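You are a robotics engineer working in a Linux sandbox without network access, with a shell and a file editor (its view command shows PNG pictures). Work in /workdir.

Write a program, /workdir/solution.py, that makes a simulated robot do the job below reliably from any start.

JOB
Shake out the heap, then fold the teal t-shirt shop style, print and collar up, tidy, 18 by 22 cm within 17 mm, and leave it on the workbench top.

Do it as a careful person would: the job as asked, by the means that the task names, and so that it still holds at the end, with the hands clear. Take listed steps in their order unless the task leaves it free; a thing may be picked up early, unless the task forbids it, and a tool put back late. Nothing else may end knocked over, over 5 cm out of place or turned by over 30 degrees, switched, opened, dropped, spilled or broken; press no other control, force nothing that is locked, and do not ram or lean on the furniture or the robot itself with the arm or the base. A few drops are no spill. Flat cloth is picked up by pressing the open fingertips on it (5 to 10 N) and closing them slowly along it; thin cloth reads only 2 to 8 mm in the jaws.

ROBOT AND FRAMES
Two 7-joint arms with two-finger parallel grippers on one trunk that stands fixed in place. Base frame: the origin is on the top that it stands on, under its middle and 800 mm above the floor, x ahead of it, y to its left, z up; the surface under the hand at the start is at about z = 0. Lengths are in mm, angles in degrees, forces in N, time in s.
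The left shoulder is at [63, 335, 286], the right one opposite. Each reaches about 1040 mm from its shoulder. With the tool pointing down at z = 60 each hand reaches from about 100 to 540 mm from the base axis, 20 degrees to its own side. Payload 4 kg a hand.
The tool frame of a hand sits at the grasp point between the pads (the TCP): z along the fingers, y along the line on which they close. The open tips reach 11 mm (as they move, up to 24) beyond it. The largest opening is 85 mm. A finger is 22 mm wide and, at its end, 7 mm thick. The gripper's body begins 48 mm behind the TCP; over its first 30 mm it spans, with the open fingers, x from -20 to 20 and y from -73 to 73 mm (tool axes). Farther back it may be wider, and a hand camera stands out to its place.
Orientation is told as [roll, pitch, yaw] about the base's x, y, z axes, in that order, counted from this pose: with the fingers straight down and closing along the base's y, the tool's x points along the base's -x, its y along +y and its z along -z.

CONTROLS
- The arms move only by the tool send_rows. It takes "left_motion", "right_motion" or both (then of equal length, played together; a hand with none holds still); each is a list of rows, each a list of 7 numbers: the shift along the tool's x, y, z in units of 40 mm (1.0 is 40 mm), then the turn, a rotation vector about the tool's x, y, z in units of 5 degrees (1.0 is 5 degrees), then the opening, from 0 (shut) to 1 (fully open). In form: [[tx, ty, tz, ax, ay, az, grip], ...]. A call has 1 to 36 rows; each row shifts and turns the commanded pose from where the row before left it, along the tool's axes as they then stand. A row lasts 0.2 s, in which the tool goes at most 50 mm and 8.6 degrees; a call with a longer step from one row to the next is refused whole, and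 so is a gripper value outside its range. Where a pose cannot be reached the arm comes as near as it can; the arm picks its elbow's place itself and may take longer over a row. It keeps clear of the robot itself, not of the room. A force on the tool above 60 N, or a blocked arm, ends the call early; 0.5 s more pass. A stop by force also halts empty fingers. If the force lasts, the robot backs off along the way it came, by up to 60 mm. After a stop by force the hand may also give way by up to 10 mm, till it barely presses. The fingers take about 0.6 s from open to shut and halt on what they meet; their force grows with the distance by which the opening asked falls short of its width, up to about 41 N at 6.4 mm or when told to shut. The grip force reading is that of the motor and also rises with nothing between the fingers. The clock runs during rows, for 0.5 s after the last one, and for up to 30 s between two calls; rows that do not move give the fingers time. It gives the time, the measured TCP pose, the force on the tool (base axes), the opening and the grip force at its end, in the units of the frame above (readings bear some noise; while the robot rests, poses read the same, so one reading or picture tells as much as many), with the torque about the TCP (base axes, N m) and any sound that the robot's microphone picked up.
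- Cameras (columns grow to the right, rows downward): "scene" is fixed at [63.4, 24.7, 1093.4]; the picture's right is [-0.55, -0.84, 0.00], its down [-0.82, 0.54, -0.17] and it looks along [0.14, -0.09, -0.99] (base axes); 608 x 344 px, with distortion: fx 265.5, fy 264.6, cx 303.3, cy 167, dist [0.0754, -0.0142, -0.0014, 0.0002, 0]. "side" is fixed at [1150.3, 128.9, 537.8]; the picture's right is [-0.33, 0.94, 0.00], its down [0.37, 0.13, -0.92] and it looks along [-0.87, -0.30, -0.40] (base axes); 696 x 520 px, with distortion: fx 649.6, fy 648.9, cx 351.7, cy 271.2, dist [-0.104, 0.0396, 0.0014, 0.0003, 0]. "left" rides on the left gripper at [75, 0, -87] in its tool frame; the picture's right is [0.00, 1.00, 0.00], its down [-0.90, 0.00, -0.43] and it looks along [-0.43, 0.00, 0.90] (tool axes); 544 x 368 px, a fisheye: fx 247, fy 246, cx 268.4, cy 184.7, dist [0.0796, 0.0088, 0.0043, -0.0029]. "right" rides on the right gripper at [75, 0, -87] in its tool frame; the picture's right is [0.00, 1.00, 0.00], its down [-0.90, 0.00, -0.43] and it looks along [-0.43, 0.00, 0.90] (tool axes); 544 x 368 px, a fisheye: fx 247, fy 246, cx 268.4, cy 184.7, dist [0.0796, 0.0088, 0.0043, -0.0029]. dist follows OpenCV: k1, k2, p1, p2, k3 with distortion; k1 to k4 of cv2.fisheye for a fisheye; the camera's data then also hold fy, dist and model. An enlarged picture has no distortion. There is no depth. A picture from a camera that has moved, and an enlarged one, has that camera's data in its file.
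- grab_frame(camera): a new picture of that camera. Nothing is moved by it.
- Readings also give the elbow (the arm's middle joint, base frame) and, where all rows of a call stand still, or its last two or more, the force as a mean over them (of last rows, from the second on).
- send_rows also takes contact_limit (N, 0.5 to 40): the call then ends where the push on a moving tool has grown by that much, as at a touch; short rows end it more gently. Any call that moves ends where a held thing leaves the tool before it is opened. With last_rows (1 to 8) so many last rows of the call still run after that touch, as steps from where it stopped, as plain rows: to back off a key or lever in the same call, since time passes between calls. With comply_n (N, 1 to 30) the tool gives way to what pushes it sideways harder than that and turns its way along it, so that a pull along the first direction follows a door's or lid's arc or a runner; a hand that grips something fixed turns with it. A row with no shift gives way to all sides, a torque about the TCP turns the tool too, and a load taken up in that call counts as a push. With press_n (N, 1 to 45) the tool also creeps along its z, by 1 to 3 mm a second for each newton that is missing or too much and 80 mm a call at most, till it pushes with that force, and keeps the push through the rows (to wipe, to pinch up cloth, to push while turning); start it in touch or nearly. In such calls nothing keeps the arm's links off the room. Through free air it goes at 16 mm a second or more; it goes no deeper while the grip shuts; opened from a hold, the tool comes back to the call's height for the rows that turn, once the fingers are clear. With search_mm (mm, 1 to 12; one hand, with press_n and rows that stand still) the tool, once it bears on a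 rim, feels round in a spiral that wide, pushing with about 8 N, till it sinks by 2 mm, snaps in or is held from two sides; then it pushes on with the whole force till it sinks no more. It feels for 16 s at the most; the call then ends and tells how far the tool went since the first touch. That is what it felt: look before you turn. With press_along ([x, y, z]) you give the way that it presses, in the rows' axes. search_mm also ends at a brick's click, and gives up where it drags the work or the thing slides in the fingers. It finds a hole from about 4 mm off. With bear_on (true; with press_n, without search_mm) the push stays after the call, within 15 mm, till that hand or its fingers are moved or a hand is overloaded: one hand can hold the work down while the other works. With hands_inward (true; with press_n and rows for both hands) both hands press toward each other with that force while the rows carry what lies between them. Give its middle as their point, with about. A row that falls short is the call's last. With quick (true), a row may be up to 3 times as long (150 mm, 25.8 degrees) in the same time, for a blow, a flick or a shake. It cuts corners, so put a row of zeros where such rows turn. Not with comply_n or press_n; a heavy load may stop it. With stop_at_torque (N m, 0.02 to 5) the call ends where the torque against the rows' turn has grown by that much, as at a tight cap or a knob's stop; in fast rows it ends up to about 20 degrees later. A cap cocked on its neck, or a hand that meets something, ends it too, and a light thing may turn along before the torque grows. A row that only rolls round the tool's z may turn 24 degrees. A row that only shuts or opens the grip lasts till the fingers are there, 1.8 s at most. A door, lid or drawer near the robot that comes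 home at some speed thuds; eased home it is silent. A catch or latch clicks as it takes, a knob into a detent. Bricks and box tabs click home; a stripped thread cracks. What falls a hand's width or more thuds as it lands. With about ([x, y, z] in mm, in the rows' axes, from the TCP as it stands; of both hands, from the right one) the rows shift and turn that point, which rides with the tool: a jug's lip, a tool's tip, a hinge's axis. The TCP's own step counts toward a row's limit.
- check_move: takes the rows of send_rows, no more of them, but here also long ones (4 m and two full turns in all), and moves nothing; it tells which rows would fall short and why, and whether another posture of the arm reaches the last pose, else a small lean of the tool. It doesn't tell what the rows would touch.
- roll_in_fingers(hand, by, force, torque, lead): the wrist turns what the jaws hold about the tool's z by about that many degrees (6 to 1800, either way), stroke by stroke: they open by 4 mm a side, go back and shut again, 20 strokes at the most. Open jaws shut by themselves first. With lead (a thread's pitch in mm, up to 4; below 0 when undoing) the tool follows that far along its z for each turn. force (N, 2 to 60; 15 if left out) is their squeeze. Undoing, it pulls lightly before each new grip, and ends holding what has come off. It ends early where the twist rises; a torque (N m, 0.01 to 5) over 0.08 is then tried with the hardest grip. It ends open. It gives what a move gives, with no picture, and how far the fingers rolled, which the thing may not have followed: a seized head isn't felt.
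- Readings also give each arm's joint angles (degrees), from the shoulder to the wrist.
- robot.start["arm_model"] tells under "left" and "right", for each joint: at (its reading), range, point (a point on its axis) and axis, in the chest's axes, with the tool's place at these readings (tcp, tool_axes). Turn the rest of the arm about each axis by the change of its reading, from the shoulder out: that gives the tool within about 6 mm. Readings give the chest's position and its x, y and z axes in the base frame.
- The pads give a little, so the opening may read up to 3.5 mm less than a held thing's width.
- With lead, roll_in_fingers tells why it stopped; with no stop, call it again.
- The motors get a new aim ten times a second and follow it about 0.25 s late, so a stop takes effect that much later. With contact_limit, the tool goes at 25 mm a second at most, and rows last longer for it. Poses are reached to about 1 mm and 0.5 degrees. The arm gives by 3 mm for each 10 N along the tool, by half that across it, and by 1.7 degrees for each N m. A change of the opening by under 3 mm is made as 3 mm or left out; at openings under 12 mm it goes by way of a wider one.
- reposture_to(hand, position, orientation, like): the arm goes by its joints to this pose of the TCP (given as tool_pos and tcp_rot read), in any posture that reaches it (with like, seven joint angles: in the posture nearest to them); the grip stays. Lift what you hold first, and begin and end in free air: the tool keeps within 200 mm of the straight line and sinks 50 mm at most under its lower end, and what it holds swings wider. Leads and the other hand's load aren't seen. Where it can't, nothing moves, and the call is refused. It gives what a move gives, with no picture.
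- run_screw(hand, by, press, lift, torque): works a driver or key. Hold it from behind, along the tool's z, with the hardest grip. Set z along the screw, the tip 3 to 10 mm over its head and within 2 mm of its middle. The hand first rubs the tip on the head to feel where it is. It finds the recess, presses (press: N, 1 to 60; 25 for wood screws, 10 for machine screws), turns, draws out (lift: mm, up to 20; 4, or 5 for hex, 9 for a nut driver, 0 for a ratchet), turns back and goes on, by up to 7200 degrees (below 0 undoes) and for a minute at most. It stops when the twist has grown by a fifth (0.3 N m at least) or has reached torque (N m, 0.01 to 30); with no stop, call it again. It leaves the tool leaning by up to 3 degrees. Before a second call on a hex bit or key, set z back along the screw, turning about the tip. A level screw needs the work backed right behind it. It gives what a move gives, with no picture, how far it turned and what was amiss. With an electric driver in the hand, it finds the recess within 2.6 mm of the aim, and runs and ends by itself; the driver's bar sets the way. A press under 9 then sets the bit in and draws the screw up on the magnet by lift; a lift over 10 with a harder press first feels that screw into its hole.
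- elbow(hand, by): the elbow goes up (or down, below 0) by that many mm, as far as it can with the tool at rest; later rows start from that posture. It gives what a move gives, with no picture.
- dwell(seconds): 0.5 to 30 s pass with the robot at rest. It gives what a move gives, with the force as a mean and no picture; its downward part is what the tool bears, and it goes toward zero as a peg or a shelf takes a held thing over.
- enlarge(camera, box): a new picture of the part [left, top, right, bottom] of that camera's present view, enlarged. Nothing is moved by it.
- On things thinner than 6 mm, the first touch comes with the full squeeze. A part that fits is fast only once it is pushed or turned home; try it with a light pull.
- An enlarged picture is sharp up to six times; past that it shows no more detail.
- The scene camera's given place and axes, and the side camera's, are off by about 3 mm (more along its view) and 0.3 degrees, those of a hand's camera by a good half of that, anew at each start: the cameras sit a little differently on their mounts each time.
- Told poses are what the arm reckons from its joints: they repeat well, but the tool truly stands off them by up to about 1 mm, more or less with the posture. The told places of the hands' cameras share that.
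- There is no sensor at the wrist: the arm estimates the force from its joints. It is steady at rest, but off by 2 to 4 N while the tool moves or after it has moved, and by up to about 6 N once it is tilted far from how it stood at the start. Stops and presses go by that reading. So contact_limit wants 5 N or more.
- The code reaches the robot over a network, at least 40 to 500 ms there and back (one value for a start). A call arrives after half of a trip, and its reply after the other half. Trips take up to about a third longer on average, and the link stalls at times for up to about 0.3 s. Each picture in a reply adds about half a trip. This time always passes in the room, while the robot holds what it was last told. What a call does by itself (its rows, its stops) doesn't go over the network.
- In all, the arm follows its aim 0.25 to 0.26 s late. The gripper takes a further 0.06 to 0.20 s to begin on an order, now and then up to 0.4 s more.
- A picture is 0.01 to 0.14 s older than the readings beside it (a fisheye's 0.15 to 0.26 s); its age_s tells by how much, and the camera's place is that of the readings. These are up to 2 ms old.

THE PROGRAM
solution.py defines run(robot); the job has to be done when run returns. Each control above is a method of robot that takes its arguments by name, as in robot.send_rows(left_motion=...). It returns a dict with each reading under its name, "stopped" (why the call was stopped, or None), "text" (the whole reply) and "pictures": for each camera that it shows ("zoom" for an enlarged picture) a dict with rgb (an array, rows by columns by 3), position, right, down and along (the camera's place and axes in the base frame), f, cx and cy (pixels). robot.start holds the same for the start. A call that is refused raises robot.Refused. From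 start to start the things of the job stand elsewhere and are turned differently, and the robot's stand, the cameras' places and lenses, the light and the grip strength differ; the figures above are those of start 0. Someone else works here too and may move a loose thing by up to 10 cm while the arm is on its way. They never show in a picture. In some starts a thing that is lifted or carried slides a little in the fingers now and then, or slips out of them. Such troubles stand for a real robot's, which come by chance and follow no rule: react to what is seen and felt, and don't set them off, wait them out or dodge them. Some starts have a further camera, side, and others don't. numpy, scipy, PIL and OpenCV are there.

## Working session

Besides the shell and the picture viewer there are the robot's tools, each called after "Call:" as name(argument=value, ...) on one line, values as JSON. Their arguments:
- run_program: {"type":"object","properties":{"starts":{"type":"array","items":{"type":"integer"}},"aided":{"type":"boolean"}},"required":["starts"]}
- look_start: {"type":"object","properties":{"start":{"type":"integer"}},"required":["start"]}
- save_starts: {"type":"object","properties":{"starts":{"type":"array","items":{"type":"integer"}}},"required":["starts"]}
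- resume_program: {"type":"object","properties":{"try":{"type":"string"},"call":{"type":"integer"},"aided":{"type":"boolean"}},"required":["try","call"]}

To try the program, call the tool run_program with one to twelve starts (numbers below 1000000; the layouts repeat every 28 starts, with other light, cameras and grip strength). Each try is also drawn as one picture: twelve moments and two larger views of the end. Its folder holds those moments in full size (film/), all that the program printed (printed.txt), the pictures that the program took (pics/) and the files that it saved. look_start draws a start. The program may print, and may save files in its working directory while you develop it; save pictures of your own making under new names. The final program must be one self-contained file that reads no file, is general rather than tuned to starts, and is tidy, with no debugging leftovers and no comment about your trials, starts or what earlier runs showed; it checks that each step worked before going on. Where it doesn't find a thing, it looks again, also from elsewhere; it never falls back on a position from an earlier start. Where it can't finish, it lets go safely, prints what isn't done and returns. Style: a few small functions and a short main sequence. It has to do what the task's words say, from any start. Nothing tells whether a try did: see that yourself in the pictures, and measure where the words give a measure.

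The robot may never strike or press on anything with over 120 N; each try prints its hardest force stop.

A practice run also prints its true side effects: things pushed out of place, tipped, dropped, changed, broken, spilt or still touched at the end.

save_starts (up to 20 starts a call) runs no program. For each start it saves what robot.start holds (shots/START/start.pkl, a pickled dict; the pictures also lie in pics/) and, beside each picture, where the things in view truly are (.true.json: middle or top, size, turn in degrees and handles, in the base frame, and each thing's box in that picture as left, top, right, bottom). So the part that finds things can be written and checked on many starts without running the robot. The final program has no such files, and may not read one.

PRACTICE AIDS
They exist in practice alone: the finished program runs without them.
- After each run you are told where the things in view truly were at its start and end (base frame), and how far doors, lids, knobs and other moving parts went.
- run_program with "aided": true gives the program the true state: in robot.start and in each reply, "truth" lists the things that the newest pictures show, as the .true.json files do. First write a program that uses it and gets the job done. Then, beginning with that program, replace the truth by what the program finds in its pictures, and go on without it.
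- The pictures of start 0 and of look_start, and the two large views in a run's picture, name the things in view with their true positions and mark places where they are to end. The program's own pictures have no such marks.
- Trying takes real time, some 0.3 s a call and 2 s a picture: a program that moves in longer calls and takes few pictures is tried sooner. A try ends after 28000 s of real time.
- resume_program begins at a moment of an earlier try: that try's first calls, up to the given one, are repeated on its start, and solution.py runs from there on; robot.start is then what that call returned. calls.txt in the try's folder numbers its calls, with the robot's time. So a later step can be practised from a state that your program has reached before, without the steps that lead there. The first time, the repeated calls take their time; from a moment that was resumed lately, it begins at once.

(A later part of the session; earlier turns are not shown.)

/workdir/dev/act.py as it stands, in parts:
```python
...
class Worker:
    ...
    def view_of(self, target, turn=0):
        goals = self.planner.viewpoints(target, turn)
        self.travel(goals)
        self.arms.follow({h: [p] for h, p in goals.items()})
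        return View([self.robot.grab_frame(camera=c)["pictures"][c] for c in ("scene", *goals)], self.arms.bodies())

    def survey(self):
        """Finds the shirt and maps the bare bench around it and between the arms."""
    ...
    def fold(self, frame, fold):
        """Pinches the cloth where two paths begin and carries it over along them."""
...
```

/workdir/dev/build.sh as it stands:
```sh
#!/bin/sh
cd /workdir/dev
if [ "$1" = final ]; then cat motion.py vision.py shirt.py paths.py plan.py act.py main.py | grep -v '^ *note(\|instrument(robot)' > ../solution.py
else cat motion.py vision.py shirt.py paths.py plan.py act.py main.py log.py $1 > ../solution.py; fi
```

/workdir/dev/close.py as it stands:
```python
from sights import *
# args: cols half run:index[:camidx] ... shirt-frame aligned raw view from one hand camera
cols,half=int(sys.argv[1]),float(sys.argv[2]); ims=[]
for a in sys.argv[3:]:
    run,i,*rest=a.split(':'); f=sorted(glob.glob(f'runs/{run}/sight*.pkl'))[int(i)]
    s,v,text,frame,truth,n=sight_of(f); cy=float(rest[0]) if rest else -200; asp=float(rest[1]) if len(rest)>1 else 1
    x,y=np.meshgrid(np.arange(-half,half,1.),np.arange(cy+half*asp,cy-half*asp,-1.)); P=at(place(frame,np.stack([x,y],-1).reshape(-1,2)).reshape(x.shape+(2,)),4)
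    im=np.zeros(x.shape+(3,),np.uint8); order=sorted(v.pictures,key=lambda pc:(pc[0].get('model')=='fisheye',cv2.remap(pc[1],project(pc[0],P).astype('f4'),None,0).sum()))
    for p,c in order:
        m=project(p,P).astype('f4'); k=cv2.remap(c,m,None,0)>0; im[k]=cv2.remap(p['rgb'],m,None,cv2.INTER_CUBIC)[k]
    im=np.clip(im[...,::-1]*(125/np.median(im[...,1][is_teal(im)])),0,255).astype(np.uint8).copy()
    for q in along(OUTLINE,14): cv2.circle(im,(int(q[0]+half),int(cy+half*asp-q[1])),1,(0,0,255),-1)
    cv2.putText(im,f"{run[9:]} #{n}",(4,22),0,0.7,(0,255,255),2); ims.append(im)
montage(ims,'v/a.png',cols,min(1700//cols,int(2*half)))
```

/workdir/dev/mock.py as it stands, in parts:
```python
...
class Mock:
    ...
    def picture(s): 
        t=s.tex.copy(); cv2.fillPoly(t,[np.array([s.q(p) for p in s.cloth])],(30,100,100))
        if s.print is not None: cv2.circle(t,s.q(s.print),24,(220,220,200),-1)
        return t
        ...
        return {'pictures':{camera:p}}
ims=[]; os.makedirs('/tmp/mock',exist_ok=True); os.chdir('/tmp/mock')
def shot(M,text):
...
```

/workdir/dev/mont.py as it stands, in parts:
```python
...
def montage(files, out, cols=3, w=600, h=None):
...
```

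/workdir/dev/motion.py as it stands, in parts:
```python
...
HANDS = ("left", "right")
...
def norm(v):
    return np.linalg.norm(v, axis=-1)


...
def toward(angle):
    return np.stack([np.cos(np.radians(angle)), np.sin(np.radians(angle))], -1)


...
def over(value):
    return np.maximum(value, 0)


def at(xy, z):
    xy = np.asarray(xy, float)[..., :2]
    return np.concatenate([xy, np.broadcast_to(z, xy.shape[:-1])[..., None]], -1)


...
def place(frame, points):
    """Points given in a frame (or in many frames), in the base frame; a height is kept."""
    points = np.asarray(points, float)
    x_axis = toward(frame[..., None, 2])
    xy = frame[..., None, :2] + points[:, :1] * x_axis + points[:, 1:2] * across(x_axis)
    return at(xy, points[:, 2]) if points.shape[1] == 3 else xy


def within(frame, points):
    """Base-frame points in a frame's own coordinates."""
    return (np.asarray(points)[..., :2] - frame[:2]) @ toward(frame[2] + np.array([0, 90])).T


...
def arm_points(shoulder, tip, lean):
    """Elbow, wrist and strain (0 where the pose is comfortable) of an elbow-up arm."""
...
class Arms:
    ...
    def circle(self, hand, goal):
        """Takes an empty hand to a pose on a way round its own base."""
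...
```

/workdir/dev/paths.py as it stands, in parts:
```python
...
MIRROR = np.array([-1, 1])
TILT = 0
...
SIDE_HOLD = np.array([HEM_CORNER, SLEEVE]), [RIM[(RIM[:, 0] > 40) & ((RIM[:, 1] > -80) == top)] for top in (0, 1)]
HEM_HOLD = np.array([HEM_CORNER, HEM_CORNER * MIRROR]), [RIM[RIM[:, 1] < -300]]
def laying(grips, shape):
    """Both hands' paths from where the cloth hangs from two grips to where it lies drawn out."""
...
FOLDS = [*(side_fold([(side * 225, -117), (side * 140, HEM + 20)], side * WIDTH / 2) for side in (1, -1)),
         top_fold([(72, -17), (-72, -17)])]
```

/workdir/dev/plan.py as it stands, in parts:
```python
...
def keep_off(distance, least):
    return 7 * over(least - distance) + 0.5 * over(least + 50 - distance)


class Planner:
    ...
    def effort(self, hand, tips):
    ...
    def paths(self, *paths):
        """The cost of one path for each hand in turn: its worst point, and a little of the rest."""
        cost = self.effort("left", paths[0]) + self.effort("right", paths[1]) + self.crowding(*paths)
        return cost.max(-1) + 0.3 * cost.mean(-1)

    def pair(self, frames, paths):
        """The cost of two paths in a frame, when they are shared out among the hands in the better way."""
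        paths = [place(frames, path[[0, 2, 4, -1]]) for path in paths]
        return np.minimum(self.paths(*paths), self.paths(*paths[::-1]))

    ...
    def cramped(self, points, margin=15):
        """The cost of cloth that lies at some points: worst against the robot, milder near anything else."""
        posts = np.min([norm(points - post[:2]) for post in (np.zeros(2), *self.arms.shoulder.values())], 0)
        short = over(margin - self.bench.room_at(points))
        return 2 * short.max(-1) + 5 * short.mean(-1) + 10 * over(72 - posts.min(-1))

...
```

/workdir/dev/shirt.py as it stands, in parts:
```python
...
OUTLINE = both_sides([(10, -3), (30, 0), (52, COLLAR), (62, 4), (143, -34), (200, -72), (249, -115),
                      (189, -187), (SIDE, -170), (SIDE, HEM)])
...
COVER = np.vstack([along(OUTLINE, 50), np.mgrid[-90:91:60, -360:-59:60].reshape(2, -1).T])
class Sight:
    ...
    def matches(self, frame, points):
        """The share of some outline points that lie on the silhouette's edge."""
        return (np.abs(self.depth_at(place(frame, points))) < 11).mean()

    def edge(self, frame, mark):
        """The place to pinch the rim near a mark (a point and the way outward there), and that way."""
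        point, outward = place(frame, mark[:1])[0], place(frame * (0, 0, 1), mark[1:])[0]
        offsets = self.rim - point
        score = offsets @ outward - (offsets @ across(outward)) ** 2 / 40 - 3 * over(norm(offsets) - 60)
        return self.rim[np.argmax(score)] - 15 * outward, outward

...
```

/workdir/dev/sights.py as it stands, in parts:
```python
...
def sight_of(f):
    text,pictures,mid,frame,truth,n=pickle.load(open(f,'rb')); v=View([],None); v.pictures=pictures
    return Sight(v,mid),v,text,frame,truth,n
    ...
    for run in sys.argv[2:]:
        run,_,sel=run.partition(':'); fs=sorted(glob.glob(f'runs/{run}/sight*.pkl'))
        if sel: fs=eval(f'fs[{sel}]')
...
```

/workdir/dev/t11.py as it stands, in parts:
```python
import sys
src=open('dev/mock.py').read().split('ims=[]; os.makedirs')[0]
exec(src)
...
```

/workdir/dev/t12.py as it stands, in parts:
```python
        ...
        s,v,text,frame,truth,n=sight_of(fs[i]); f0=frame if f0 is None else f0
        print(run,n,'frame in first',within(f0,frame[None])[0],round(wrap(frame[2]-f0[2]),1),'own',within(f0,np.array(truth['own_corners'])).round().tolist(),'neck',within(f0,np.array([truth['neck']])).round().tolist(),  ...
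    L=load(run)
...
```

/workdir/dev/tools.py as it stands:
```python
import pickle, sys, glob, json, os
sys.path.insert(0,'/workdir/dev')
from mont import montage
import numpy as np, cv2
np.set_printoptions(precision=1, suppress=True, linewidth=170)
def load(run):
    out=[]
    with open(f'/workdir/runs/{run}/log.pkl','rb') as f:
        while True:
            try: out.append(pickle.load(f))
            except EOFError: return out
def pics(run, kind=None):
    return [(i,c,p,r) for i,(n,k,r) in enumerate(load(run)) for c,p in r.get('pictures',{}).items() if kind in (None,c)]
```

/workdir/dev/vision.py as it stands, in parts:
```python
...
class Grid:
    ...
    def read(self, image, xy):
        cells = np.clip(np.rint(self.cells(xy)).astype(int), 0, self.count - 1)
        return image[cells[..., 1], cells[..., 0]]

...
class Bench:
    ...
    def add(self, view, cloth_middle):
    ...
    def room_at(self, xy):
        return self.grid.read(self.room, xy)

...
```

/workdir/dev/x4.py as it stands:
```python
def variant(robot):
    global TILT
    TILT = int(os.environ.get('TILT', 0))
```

View /workdir/v/b.png

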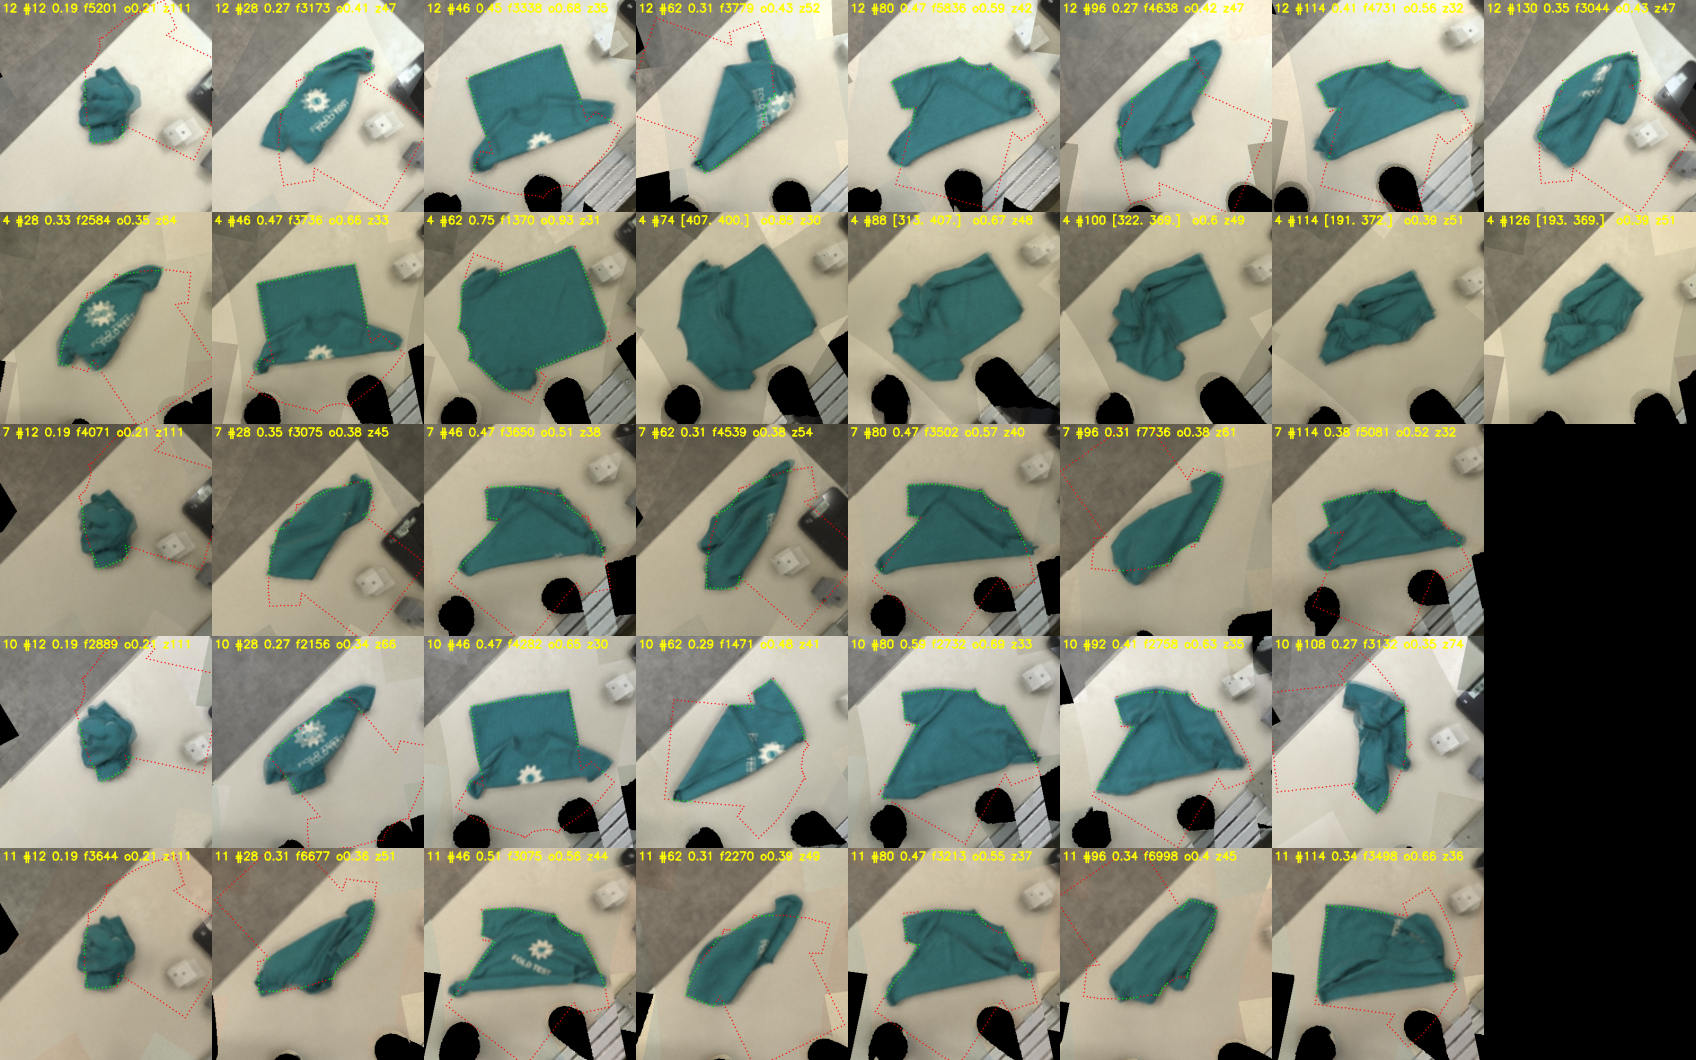

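View /workdir/v/a.png

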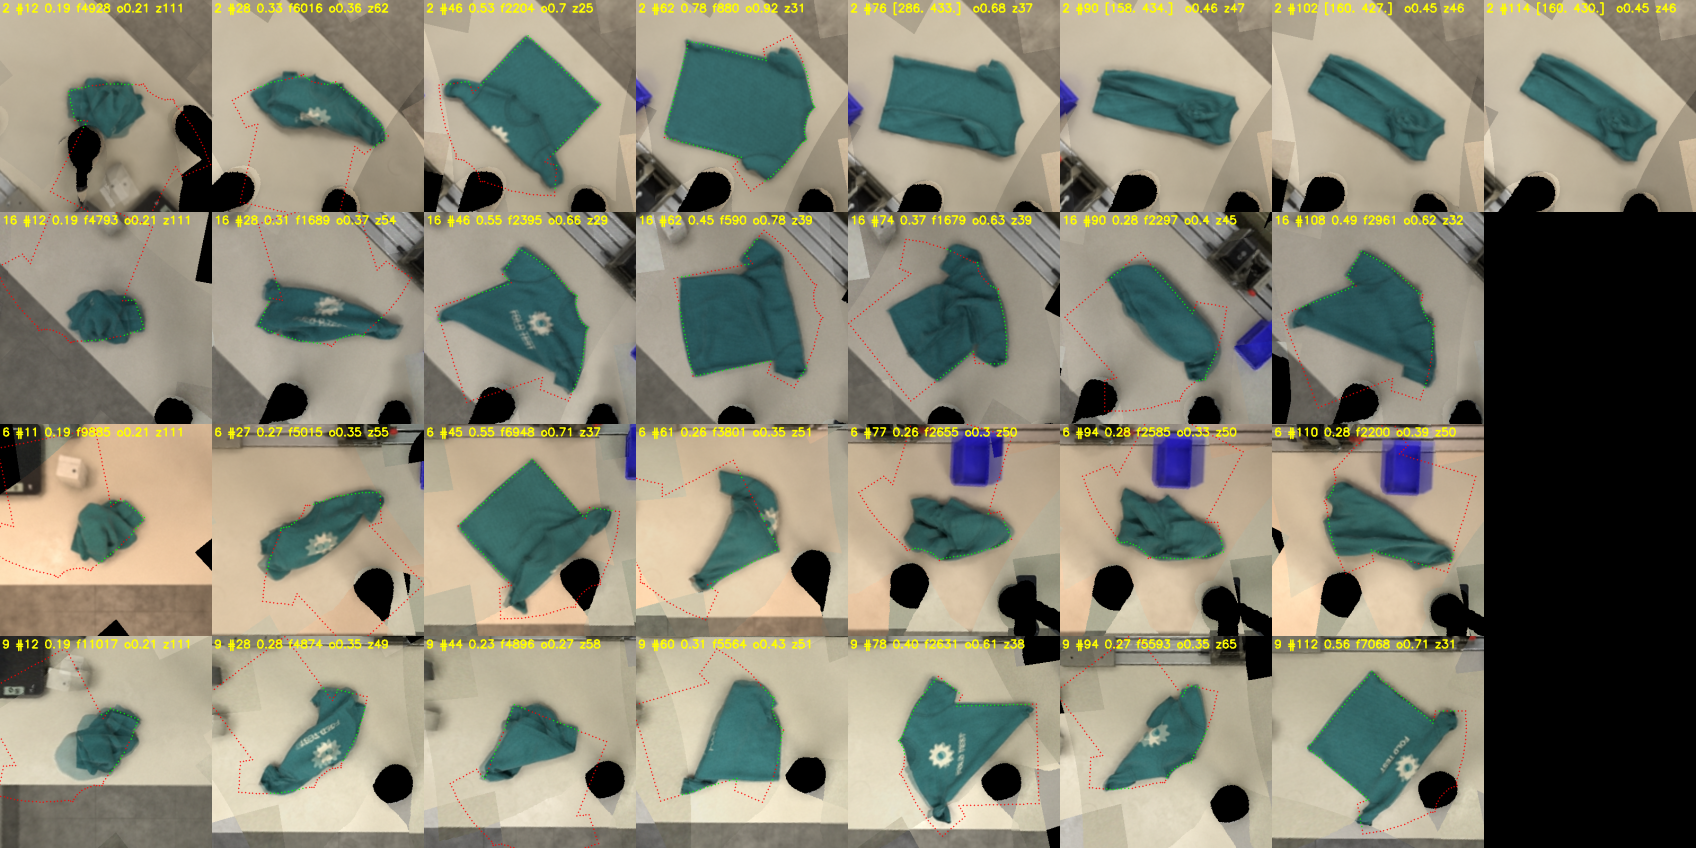

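```bash
cd /workdir && cat > dev/t14.py <<'E'
from sights import *
exec(open('dev/paths.py').read())
for a in sys.argv[1:]:
    run,i=a.split(':'); f=sorted(glob.glob(f'runs/{run}/sight*.pkl'))[int(i)]
    s,v,text,frame,truth,n=sight_of(f)
    print(a,n,text[:40])
    own=np.array(truth['own_corners'] if 'own_corners' in truth else truth.get('own',[]))
    for (marks,st),m in [(SIDE_HOLD,1),(SIDE_HOLD,MIRROR),(HEM_HOLD,1)]:
        g=within(frame,[s.edge(frame,k)[0] for k in marks*m])
        print('   ',[round(s.matches(frame,x*m),2) for x in st],g.round().tolist())
print(truth.keys())
E
python3 dev/t14.py 009_start12:4 009_start12:6 009_start7:2 009_start7:4 009_start11:2 009_start11:4 009_start10:4 009_start16:2 009_start16:6 009_start9:4; grep 'NOTE' runs/009_start0/log.txt | cut -c1-200 | tail -22; grep 'NOTE' runs/009_start10/log.txt | cut -c1-200 | tail -14;  grep 'NOTE' runs/009_start16/log.txt | cut -c1-200 | head -22
```

```text
009_start12:4 80 area 83540 share 0.47 print 0 folding 58
    [np.float64(0.0), np.float64(0.91)] [[-23.0, -228.0], [175.0, -104.0]]
    [np.float64(0.53), np.float64(1.0)] [[-136.0, -346.0], [-229.0, -111.0]]
    [np.float64(0.04)] [[-23.0, -228.0], [-136.0, -346.0]]
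009_start12:6 114 area 78916 share 0.41 print 0 folding 47
    [np.float64(0.0), np.float64(0.89)] [[-34.0, -226.0], [197.0, -67.0]]
    [np.float64(0.37), np.float64(1.0)] [[-140.0, -321.0], [-229.0, -113.0]]
    [np.float64(0.04)] [[-34.0, -226.0], [-140.0, -321.0]]
009_start7:2 46 area 71376 share 0.47 print 0 folding 36
    [np.float64(0.0), np.float64(0.51)] [[-43.0, -235.0], [147.0, -60.0]]
    [np.float64(0.72), np.float64(0.94)] [[-120.0, -355.0], [-229.0, -124.0]]
    [np.float64(0.14)] [[-43.0, -235.0], [-120.0, -355.0]]
009_start7:4 80 area 79280 share 0.47 print 0 folding 35
    [np.float64(0.0), np.float64(0.77)] [[-30.0, -233.0], [153.0, -70.0]]
    [np.float64(0.58), np.float64(1.0)] [[-131.0, -366.0], [-228.0, -115.0]]
    [np.float64(0.04)] [[-30.0, -233.0], [-131.0, -366.0]]
009_start11:2 46 area 75948 share 0.51 print 4248 folding
    [np.float64(0.0), np.float64(0.97)] [[-24.0, -226.0], [178.0, -75.0]]
    [np.float64(0.66), np.float64(1.0)] [[-145.0, -365.0], [-225.0, -118.0]]
    [np.float64(0.12)] [[-24.0, -226.0], [-145.0, -365.0]]
009_start11:4 80 area 75508 share 0.47 print 0 folding 32
    [np.float64(0.0), np.float64(0.8)] [[-29.0, -230.0], [169.0, -65.0]]
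    [np.float64(0.63), np.float64(1.0)] [[-118.0, -360.0], [-220.0, -128.0]]
    [np.float64(0.13)] [[-29.0, -230.0], [-118.0, -360.0]]
009_start10:4 80 area 98872 share 0.59 print 0 folding 27
    [np.float64(0.04), np.float64(1.0)] [[11.0, -267.0], [207.0, -88.0]]
    [np.float64(0.83), np.float64(1.0)] [[-131.0, -401.0], [-230.0, -110.0]]
    [np.float64(0.27)] [[11.0, -267.0], [-131.0, -401.0]]
009_start16:2 46 area 92632 share 0.55 print 3584 folding
    [np.float64(0.05), np.float64(1.0)] [[-3.0, -257.0], [207.0, -100.0]]
    [np.float64(0.71), np.float64(1.0)] [[-122.0, -390.0], [-230.0, -107.0]]
    [np.float64(0.13)] [[-3.0, -257.0], [-122.0, -390.0]]
009_start16:6 108 area 86828 share 0.49 print 0 folding 29
    [np.float64(0.02), np.float64(0.66)] [[-15.0, -245.0], [180.0, -98.0]]
    [np.float64(0.71), np.float64(0.94)] [[-118.0, -375.0], [-230.0, -114.0]]
    [np.float64(0.13)] [[-15.0, -245.0], [-118.0, -375.0]]
009_start9:4 78 area 86348 share 0.40 print 4080 folding
    [np.float64(0.72), np.float64(1.0)] [[130.0, -397.0], [217.0, -112.0]]
    [np.float64(0.0), np.float64(0.0)] [[5.0, -260.0], [-187.0, -119.0]]
    [np.float64(0.23)] [[130.0, -397.0], [5.0, -260.0]]
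dict_keys(['name', 'centre', 'corners', 'top_z', 'own_corners', 'lies_open', 'neck'])
NOTE #12 t=28.6 area 26232 share 0.19 print 0 folding 3694 right
NOTE #12 t=28.6 body 0.04 low [-246. -181.] high [-11. -10.]
NOTE #28 t=85.0 area 54536 share 0.31 print 2048 folding 2635 right
NOTE #28 t=85.0 body 0.28 low [-221. -203.] high [220.   8.]
NOTE #46 t=148.1 area 93104 share 0.49 print 0 folding 3141 right
NOTE #46 t=148.1 body 0.69 low [-238. -420.] high [ 221. -125.]
NOTE #46 t=148.1 option [[143.0, -400.0], [-142.0, -403.0]] lay 83 reach 0
NOTE #46 t=148.1 option [[-142.0, -403.0], [143.0, -400.0]] lay 31 reach 2065
NOTE #46 t=148.1 lay [[143.0, -400.0], [-142.0, -403.0]] cost 95 reach 0 goal [264. -36.  18.]
NOTE #62 t=210.2 area 132172 share 0.77 print 0 folding 1448 right
NOTE #62 t=210.2 body 0.97 low [-202. -416.] high [189.   8.]
NOTE #62 t=210.2 fold cost 4 from [[169.0, -115.0], [136.0, -405.0]] to [[20.0, -115.0], [53.0, -405.0]]
NOTE #76 t=266.0 rect [274. 428.] low [-209. -419.] high [66.  9.] fill 0.79 print 0 frame [250. -43.  22.]
NOTE #76 t=266.0 slide need 395 -> 0 total 455 -> 29 left [48. 79.  4.] to [282.  33.  26.]
NOTE #88 t=314.8 rect [313. 425.] low [-252. -421.] high [61.  3.] fill 0.66 print 0 frame [296.  40.  20.]
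NOTE #88 t=314.8 fold cost 17 from [[-215.0, -135.0], [-141.0, -384.0]] to [[-31.0, -135.0], [-106.0, -384.0]]
NOTE #102 t=365.1 rect [203. 424.] low [-102. -411.] high [102.  13.] fill 0.71 print 0 frame [239.   0.  24.]
NOTE #102 t=365.1 slide need 676 -> 621 total 676 -> 627 left [ 9. 13. 15.] to [199. -20.  38.]
NOTE #102 t=365.1 fold cost 676 from [[46.0, -31.0], [-29.0, -45.0]] to [[46.0, -401.0], [-29.0, -387.0]]
NOTE #62 t=184.9 area 63700 share 0.29 print 24 folding 1471 right
NOTE #62 t=184.9 body 0.19 low [-243. -389.] high [158.  -6.]
NOTE #80 t=238.0 area 98872 share 0.59 print 0 folding 2732 right
NOTE #80 t=238.0 body 0.52 low [-245. -417.] high [226.  13.]
NOTE #80 t=238.0 option [[-131.0, -401.0], [-230.0, -110.0]] lay 122 reach 384
NOTE #80 t=238.0 option [[-230.0, -110.0], [-131.0, -401.0]] lay 103 reach 384
NOTE #80 t=238.0 slide need 384 -> 20 total 384 -> 27 left [ 31. -52.  -4.] to [ 410. -373. -124.]
NOTE #92 t=291.4 area 87484 share 0.41 print 0 folding 2758 right
NOTE #92 t=291.4 body 0.37 low [-244. -394.] high [200.   5.]
NOTE #92 t=291.4 option [[-138.0, -383.0], [-229.0, -124.0]] lay 126 reach 29
NOTE #92 t=291.4 option [[-229.0, -124.0], [-138.0, -383.0]] lay 97 reach 37
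NOTE #92 t=291.4 lay [[-229.0, -124.0], [-138.0, -383.0]] cost 108 reach 37 goal [ 580. -136.  -63.]
NOTE #108 t=348.5 area 45820 share 0.27 print 0 folding 3132 right
NOTE #108 t=348.5 body 0.21 low [-155. -179.] high [249.   2.]
NOTE #12 t=30.8 area 26720 share 0.19 print 0 folding 4793 right
NOTE #12 t=30.8 body 0.04 low [-245. -184.] high [-11. -12.]
NOTE #28 t=86.1 area 43788 share 0.31 print 596 folding 1689 right
NOTE #28 t=86.1 body 0.23 low [-165. -238.] high [249.  46.]
NOTE #46 t=166.3 area 92632 share 0.55 print 3584 folding 2395 right
NOTE #46 t=166.3 body 0.45 low [-247. -413.] high [223.  11.]
NOTE #46 t=166.3 option [[-122.0, -390.0], [-230.0, -107.0]] lay 18 reach 8
NOTE #46 t=166.3 option [[-230.0, -107.0], [-122.0, -390.0]] lay 101 reach 3325
NOTE #46 t=166.3 lay [[-122.0, -390.0], [-230.0, -107.0]] cost 20 reach 8 goal [ 492.  116. -160.]
NOTE #62 t=219.2 area 111384 share 0.45 print 0 folding 590 right
NOTE #62 t=219.2 body 0.53 low [-223. -422.] high [222. -70.]
NOTE #62 t=219.2 option [[143.0, -397.0], [-138.0, -384.0]] lay 68 reach 261
NOTE #62 t=219.2 option [[-138.0, -384.0], [143.0, -397.0]] lay 32 reach 1953
NOTE #62 t=219.2 slide need 1953 -> 0 total 1953 -> 21 left [ 8. -8. 67.] to [ 630.  264. -102.]
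NOTE #74 t=273.7 area 88960 share 0.37 print 0 folding 1679 right
NOTE #74 t=273.7 body 0.30 low [-140. -327.] high [241.  32.]
NOTE #90 t=328.3 area 54112 share 0.28 print 0 folding 2297 right
NOTE #90 t=328.3 body 0.38 low [-158. -420.] high [-1.  8.]
NOTE #108 t=401.1 area 86828 share 0.49 print 0 folding 2961 right
NOTE #108 t=401.1 body 0.44 low [-245. -395.] high [218.   4.]
```

```bash
cd /workdir && cat >> dev/t14.py <<'E'
E
python3 - <<'E'
import re
s=open('/workdir/dev/close.py').read()
if 'own_corners' not in s:
    s=s.replace("    cv2.putText(im,f\"{run[9:]}", "    for k,q in enumerate(truth['own_corners'] if truth else []):\n        w=within(frame,np.array(q)[None])[0]; c=(int(w[0]+half),int(cy+half*asp-w[1])); cv2.circle(im,c,4,(255,0,255),-1); cv2.putText(im,f'{k}:{q[2]:.0f}',(c[0]+5,c[1]),0,0.5,(255,0,255),1)\n    cv2.putText(im,f\"{run[9:]}")
    open('/workdir/dev/close.py','w').write(s)
E
rm -f v/a.png; python3 dev/close.py 4 270 009_start12:4 009_start12:6 009_start7:2 009_start7:4 009_start11:2 009_start11:4 009_start10:4 009_start16:2 009_start16:3 009_start0:3 009_start3:3 009_start2:3
```

```text
(no output)
```

View /workdir/v/a.png

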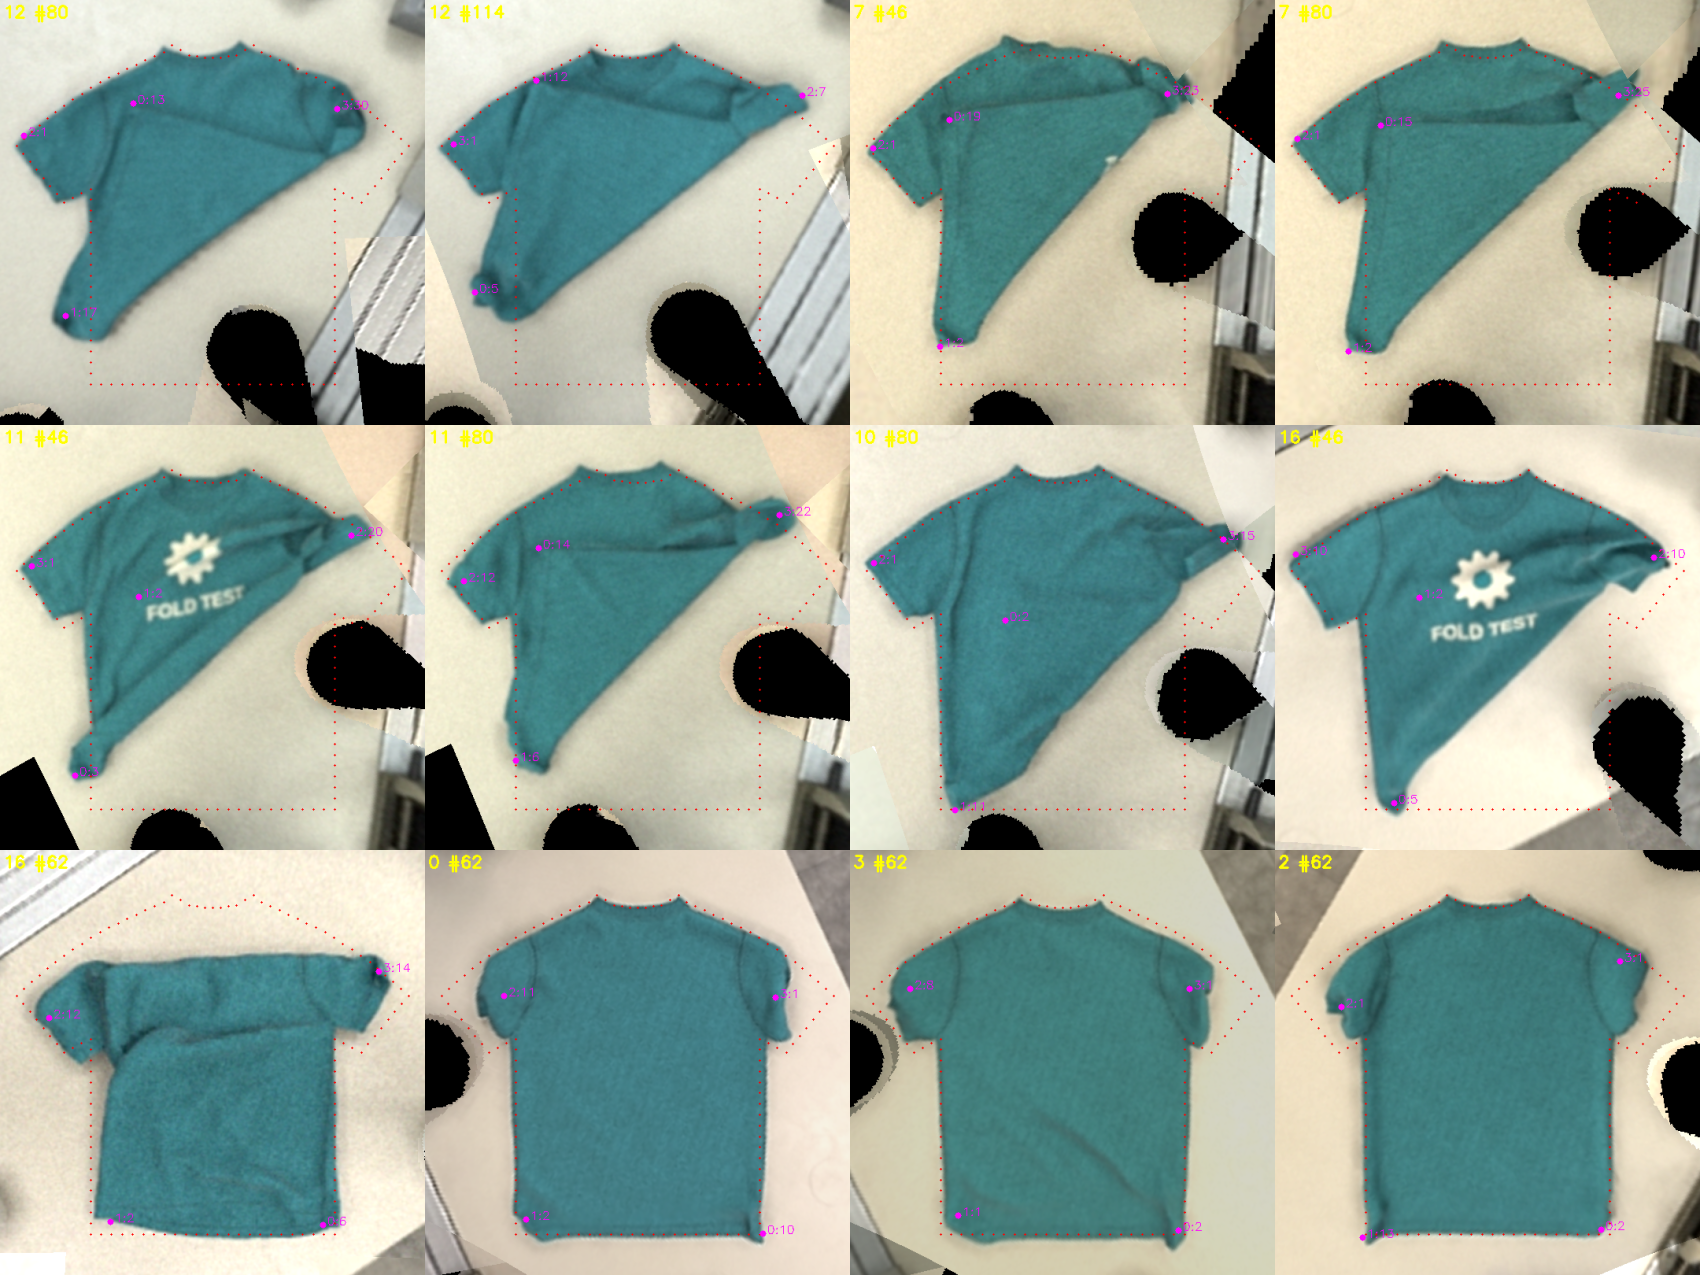

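```bash
cd /workdir && for r in runs/007_start* runs/008_start*; do echo -n "$r: "; grep -A1 'NOTE.*rect' $r/log.txt | grep -o 'rect \[[^]]*\]\|top=[0-9.]*' | tr '\n' ' '; echo; done; sed -n 1,200p runs/009_start0/log.txt | grep -v '^     ' | cut -c1-110 | sed -n 14,75p
```

```text
runs/007_start0: rect [301. 422.] top=35.0 rect [168. 423.] top=37.0 rect [186. 221.] top=40.0 rect [185. 228.] top=37.0 
runs/007_start10: rect [240. 400.] top=44.0 rect [248. 400.] top=41.0 rect [243. 408.] top=42.0 rect [243. 408.] top=42.0 
runs/007_start12: rect [450. 382.] top=38.0 rect [397. 311.] top=50.0 rect [236. 248.] top=68.0 rect [242. 254.] top=56.0 
runs/007_start13: 
runs/007_start16: rect [307. 381.] top=41.0 rect [372. 178.] top=46.0 rect [372. 178.] top=46.0 rect [372. 178.] top=46.0 
runs/007_start19: rect [301. 409.] top=42.0 rect [194. 402.] top=48.0 rect [218. 213.] top=57.0 rect [212. 218.] top=48.0 
runs/007_start2: rect [408. 314.] top=28.0 rect [416. 180.] top=39.0 rect [416. 180.] top=39.0 rect [417. 181.] top=39.0 
runs/007_start3: 
runs/007_start4: rect [376. 366.] top=32.0 rect [338. 399.] top=41.0 rect [340. 399.] top=41.0 rect [340. 398.] top=41.0 
runs/007_start5: rect [297. 403.] top=37.0 rect [188. 407.] top=38.0 rect [189. 407.] top=38.0 rect [189. 407.] top=38.0 
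runs/008_start0: 
runs/008_start10: 
runs/008_start12: rect [307. 429.] top=35.0 rect [165. 428.] top=48.0 rect [215. 226.] top=61.0 
runs/008_start13: 
runs/008_start16: rect [308. 435.] top=27.0 rect [163. 427.] top=41.0 
runs/008_start2: rect [263. 433.] top=36.0 
runs/008_start3: 
runs/008_start4: 
runs/008_start5: 
runs/008_start6: 
runs/008_start7: 
runs/008_start9: 
PLAN lay (np.float64(62.78238076426815), array([ 192., -396.,  132.])) 1.5s
NOTE #12 t=28.6 area 26232 share 0.19 print 0 folding 3694 right
TRUTH open=0.21 top=111.0 size=[ 90. 224.] {'centre': [549.0, -244.0, 32.0], 'own_corners': [[594.0, -179.0, 1
NOTE #12 t=28.6 body 0.04 low [-246. -181.] high [-11. -10.]
PLAN strip (array([260., -12.]), array([ 536., -236., -132.])) 0.2s
#13 reposture_to t=40.7 real=72 hand=right position=[348, -496, 354] like=[-30, 7, 0, 91, 0, 87, 0]
#14 reposture_to t=44.7 real=75 hand=left position=[443, -222, 174] like=[55, 58, 0, 36, 0, 86, 74]
#15 send_rows t=46.6 real=80 left_motion=6
#16 send_rows t=49.0 real=96 left_motion=8 contact_limit=6 STOP=stopped in row 8 (left hand): the force on the
#17 send_rows t=57.1 real=189 left_motion=6
#18 send_rows t=61.1 real=243 left_motion=16
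#19 send_rows t=63.9 real=267 left_motion=6 quick=True
#20 send_rows t=66.9 real=291 left_motion=11
#21 send_rows t=71.5 real=328 left_motion=18
#22 send_rows t=74.2 real=339 left_motion=10
#23 reposture_to t=77.5 real=344 hand=left position=[390, 102, 452] like=[18, 8, 0, 76, 0, 93, 82]
#24 reposture_to t=83.5 real=351 hand=right position=[390, -250, 452] like=[-5, 5, 0, 78, 0, 102, 105]
#25 send_rows t=85.0 real=352 left_motion=1 right_motion=1
#26 grab_frame t=None real=354 camera=scene
#27 grab_frame t=None real=356 camera=left
#28 grab_frame t=None real=358 camera=right
NOTE #28 t=85.0 area 54536 share 0.31 print 2048 folding 2635 right
TRUTH open=0.42 top=58.0 size=[141. 367.] {'centre': [367.0, -93.0, 17.0], 'own_corners': [[350.0, -27.0, 2.0]
NOTE #28 t=85.0 body 0.28 low [-221. -203.] high [220.   8.]
PLAN lay (np.float64(18.93345291323661), array([ 240., -320.,  113.])) 1.1s
PLAN lay (np.float64(41.27283851176496), array([ 468., -212.,  -70.])) 1.1s
#29 reposture_to t=102.1 real=379 hand=left position=[218, 20, 174] like=[63, 16, 0, 116, 0, 49, -131]
#30 reposture_to t=106.6 real=385 hand=right position=[532, -247, 174] like=[10, 30, 0, 92, 0, 58, 30]
#31 send_rows t=108.6 real=391 left_motion=6 right_motion=6
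#32 send_rows t=110.6 real=409 left_motion=7 contact_limit=6 STOP=stopped in row 6 (left hand): the force on t
#33 send_rows t=112.6 real=429 right_motion=7 contact_limit=6 STOP=stopped in row 6 (right hand): the force on
#34 send_rows t=115.9 real=470 left_motion=6 right_motion=6
#35 send_rows t=119.6 real=517 left_motion=14 right_motion=14
#36 send_rows t=122.6 real=552 left_motion=9 right_motion=9 contact_limit=5 STOP=stopped in row 7 (left hand):
#37 send_rows t=123.6 real=564 left_motion=1 right_motion=1
#38 send_rows t=125.2 real=582 left_motion=4 right_motion=4 quick=True
#39 send_rows t=129.3 real=629 left_motion=17 right_motion=17
#40 send_rows t=132.2 real=645 left_motion=10 right_motion=10
#41 reposture_to t=142.8 real=658 hand=left position=[416, -15, 451] like=[27, 16, 0, 68, 0, 87, 73]
#42 reposture_to t=146.6 real=662 hand=right position=[390, -367, 453] like=[-17, 7, 0, 74, 0, 105, 117]
#43 send_rows t=148.1 real=664 left_motion=1 right_motion=1
#44 grab_frame t=None real=665 camera=scene
#45 grab_frame t=None real=667 camera=left
#46 grab_frame t=None real=669 camera=right
NOTE #46 t=148.1 area 93104 share 0.49 print 0 folding 3141 right
TRUTH open=0.68 top=25.0 size=[425. 294.] {'centre': [302.0, -286.0, 6.0], 'own_corners': [[424.0, -83.0, 2.0]
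NOTE #46 t=148.1 body 0.69 low [-238. -420.] high [ 221. -125.]
PLAN lay (np.float64(82.58996820184376), array([264., -44.,  19.])) 1.7s
NOTE #46 t=148.1 option [[143.0, -400.0], [-142.0, -403.0]] lay 83 reach 0
PLAN lay (np.float64(30.56609182161576), array([ 484., -452., -150.])) 1.7s
NOTE #46 t=148.1 option [[-142.0, -403.0], [143.0, -400.0]] lay 31 reach 2065
PLAN lay (np.float64(94.62492038235268), array([264., -36.,  18.])) 1.9s
NOTE #46 t=148.1 lay [[143.0, -400.0], [-142.0, -403.0]] cost 95 reach 0 goal [264. -36.  18.]
#47 reposture_to t=165.4 real=695 hand=left position=[416, -101, 174] like=[50, 40, 0, 73, 0, 67, -82]
#48 reposture_to t=168.8 real=700 hand=right position=[501, -372, 174] like=[-6, 26, 0, 99, 0, 55, 67]
#49 send_rows t=170.8 real=703 left_motion=6 right_motion=6
#50 send_rows t=172.7 real=712 left_motion=7 contact_limit=6 STOP=stopped in row 6 (left hand): the force on t
#51 send_rows t=174.7 real=723 right_motion=7 contact_limit=6 STOP=stopped in row 6 (right hand): the force on
#52 send_rows t=182.6 real=826 left_motion=6 right_motion=6
#53 send_rows t=187.9 real=915 left_motion=22 right_motion=22
#54 send_rows t=189.6 real=929 left_motion=4 right_motion=4 quick=True
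#55 send_rows t=194.5 real=977 left_motion=21 right_motion=21
```

```bash
cd /workdir
cat > dev/t15.py <<'E'
# study: best common frames per stand with a 3D model of the top fold
import sys; starts=list(map(int,sys.argv[1:])); sys.argv=sys.argv[:1]
exec(open('dev/mock.py').read().split("ims=[];")[0])
os.makedirs('/tmp/mock',exist_ok=True); os.chdir('/tmp/mock')
def gap3(p,a,b):
    w,o=b-a,p-a; s=np.clip((o*w).sum(-1)/((w*w).sum(-1)+1e-9),0,1); return norm(o-s[...,None]*w)
LE=np.vstack([[0,0]]+[m*toward(np.arange(0,360,45)) for m in (14,28)])
def top3d(P,frames,fold):
    A=P.arms; res=[]
    for order in (fold,fold[::-1]):
        cfg={}
        for h,path in zip(HANDS,order):
            tip=place(frames,path[[0,2,4,5,-1]])[:,:,None,:]; sh=A.shoulder[h]
            e,w,st=arm_points(sh,tip,LE); tip=np.broadcast_to(tip,w.shape)
            pts=np.stack([tip+(w-tip)*.3,tip+(w-tip)*.65,w,w+(e-w)*.33,w+(e-w)*.66,e],-2)
            pole=gap3(pts,np.array([0,0,0.]),np.array([-141,0,1000.])).min(-1)
            room=P.bench.room_at(tip)
            c=3*st+0.6*norm(LE)+keep_off(pole,105)+keep_off(norm(tip[...,:2]),115)*(tip[...,2]<140)+keep_off(norm((tip-sh)[...,:2]),130)+(tip[...,2]<100)*3*over(48-room)
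            cfg[h]=(c,pts,tip,w,e,sh)
        def d(a,b):
            _,pts,*_=cfg[a]; _,_,tip,w,e,sh=cfg[b]; p=pts[:,:,:,None]; t,w,e=(x[:,:,None,:,None] for x in (tip+(w-tip)*.3,w,e))
            return np.minimum.reduce([gap3(p,t,w),gap3(p,w,e),gap3(p,e,sh),gap3(p,at(sh,0),sh)+0*gap3(p,t,w)]).min(-1)
        D=np.minimum(d('left','right'),d('right','left').swapaxes(2,3))
        C=(cfg['left'][0][...,:,None]+cfg['right'][0][...,None,:]+keep_off(D,125)).min((-1,-2))
        res.append(C.max(-1)+.3*C.mean(-1))
    return np.minimum(*res)
ims=[]
for n in starts:
    M=Mock(n); W=Worker(M); W.survey(); W.bench.add(W.view_of(np.array([300.,0])),W.cloth); P=W.planner
    spots=P.bench.grid.xy[::4,::4].reshape(-1,2); spots=spots[(P.bench.room_at(spots)>0)&(norm(spots-(250,0))<800)]
    F=np.vstack([at(spots,a) for a in np.arange(-180.,180,7.5)])
    cr=P.cramped(place(F,COVER)); F,cr=F[cr<300],cr[cr<300]
    s1,s2=P.pair(F,FOLDS[0]),P.pair(F,FOLDS[1]); k=np.maximum(s1,s2)<330; F,cr,s1,s2=F[k],cr[k],s1[k],s2[k]
    t2=P.pair(F,FOLDS[2]); single=np.minimum(*[sum(P.effort(h,place(F,p)).max(-1) for h,p in zip(HANDS,o)) for o in (FOLDS[2],FOLDS[2][::-1])])
    k=np.argsort(single+cr+s1+s2)[:700]; F,cr,s1,s2,t2=F[k],cr[k],s1[k],s2[k],t2[k]
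    t3=np.concatenate([top3d(P,F[i:i+25],FOLDS[2]) for i in range(0,len(F),25)])
    def laycost(g): return np.minimum(*[P.paths(*[place(F,p) for p in laying(g[o],COVER)]) for o in ([0,1],[1,0])])
    la,lb,lh=laycost(SIDE_HOLD[0][:,0]),laycost(SIDE_HOLD[0][:,0]*MIRROR),laycost(HEM_HOLD[0][:,0])
    tot=cr+s1+s2+t3+np.minimum(la,lb)
    print(n,len(F))
    for name,T in (('3d',tot),('2d',tot-t3+t2)):
        for j,i in enumerate(np.argsort(T)[:2]):
            print('  ',name,F[i].round(),f'cr {cr[i]:.0f} s {s1[i]:.0f} {s2[i]:.0f} top3 {t3[i]:.0f} top2 {t2[i]:.0f} lay {la[i]:.0f} {lb[i]:.0f} hem {lh[i]:.0f}')
    i=np.argmin(tot); M.cloth=place(F[i],OUTLINE); im=M.picture()[110:460,120:820,::-1].copy(); cv2.putText(im,str(n),(5,35),0,1.2,(0,255,255),3); ims.append(im)
montage(ims,'/workdir/v/a.png',4,420)
E
dev/build.sh x4.py; rm -f v/a.png; time python3 dev/t15.py 0 4 2 16 6 9 17 1
```

```text
0 700
   3d [ 200. -384.  135.] cr 0 s 25 48 top3 77 top2 1132 lay 100 1197 hem 2057
   3d [ 200. -408.  135.] cr 3 s 28 74 top3 91 top2 1291 lay 96 1395 hem 2408
   2d [ 464. -480. -158.] cr 38 s 21 15 top3 207 top2 226 lay 216 2397 hem 118
   2d [ 464. -456. -158.] cr 0 s 16 58 top3 69 top2 166 lay 311 2286 hem 181
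4 507
   3d [ 560. -120.  -60.] cr 54 s 25 82 top3 126 top2 530 lay 135 51 hem 269
   3d [ 584. -168.  -68.] cr 28 s 131 130 top3 100 top2 360 lay 377 52 hem 187
   2d [ 584. -144.  -68.] cr 67 s 57 88 top3 153 top2 250 lay 310 107 hem 280
   2d [560. -96. -60.] cr 97 s 24 66 top3 219 top2 351 lay 230 45 hem 280
2 700
   3d [200. 408.  45.] cr 2 s 16 28 top3 56 top2 1248 lay 1380 95 hem 2405
   3d [224. 408.  45.] cr 0 s 29 31 top3 34 top2 979 lay 1473 109 hem 2005
   2d [464. 480. -22.] cr 13 s 15 22 top3 180 top2 224 lay 2395 244 hem 118
   2d [440. 480. -15.] cr 2 s 61 32 top3 126 top2 204 lay 1946 245 hem 234
16 700
   3d [200. 384.  45.] cr 0 s 23 18 top3 75 top2 1126 lay 1186 66 hem 2051
   3d [224. 408.  45.] cr 0 s 22 24 top3 34 top2 978 lay 1472 105 hem 1996
   2d [488. 504. -22.] cr 0 s 8 25 top3 234 top2 200 lay 2290 197 hem 137
   2d [440. 480. -15.] cr 0 s 27 38 top3 75 top2 179 lay 1925 197 hem 200
6 105
   3d [ 368. -144. -150.] cr 135 s 207 305 top3 30 top2 211 lay 480 1693 hem 614
   3d [200. 648.  15.] cr 149 s 63 89 top3 503 top2 1140 lay 1666 386 hem 1673
   2d [ 368. -144. -150.] cr 135 s 207 305 top3 30 top2 211 lay 480 1693 hem 614
   2d [ 368. -168. -150.] cr 115 s 287 285 top3 21 top2 128 lay 673 1849 hem 753
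9 112
   3d [200. 648.  15.] cr 140 s 62 106 top3 504 top2 1139 lay 1665 386 hem 1673
   3d [272. 288.   0.] cr 157 s 266 234 top3 28 top2 987 lay 2525 534 hem 1822
   2d [ 344. -192. -158.] cr 145 s 195 281 top3 29 top2 244 lay 637 2198 hem 650
   2d [176. -72. 150.] cr 177 s 291 255 top3 49 top2 331 lay 531 3086 hem 632
17 40
   3d [ 56. 696.  38.] cr 78 s 108 149 top3 785 top2 1850 lay 1717 552 hem 2161
   3d [ 32. 672.  45.] cr 113 s 177 82 top3 744 top2 2054 lay 1479 570 hem 2252
   2d [152. 672.  22.] cr 184 s 258 95 top3 589 top2 1149 lay 1685 705 hem 2051
   2d [128. 672.  30.] cr 92 s 270 67 top3 621 top2 1298 lay 1635 750 hem 1815Traceback (most recent call last):
  File "/workdir/dev/t15.py", line 36, in <module>
    t3=np.concatenate([top3d(P,F[i:i+25],FOLDS[2]) for i in range(0,len(F),25)])
ValueError: need at least one array to concatenate

real	1m38.811s
user	1m35.506s
sys	0m4.203s
```

View /workdir/v/a.png

```text
The path /workdir/v/a.png does not exist. Please provide a valid path.
```

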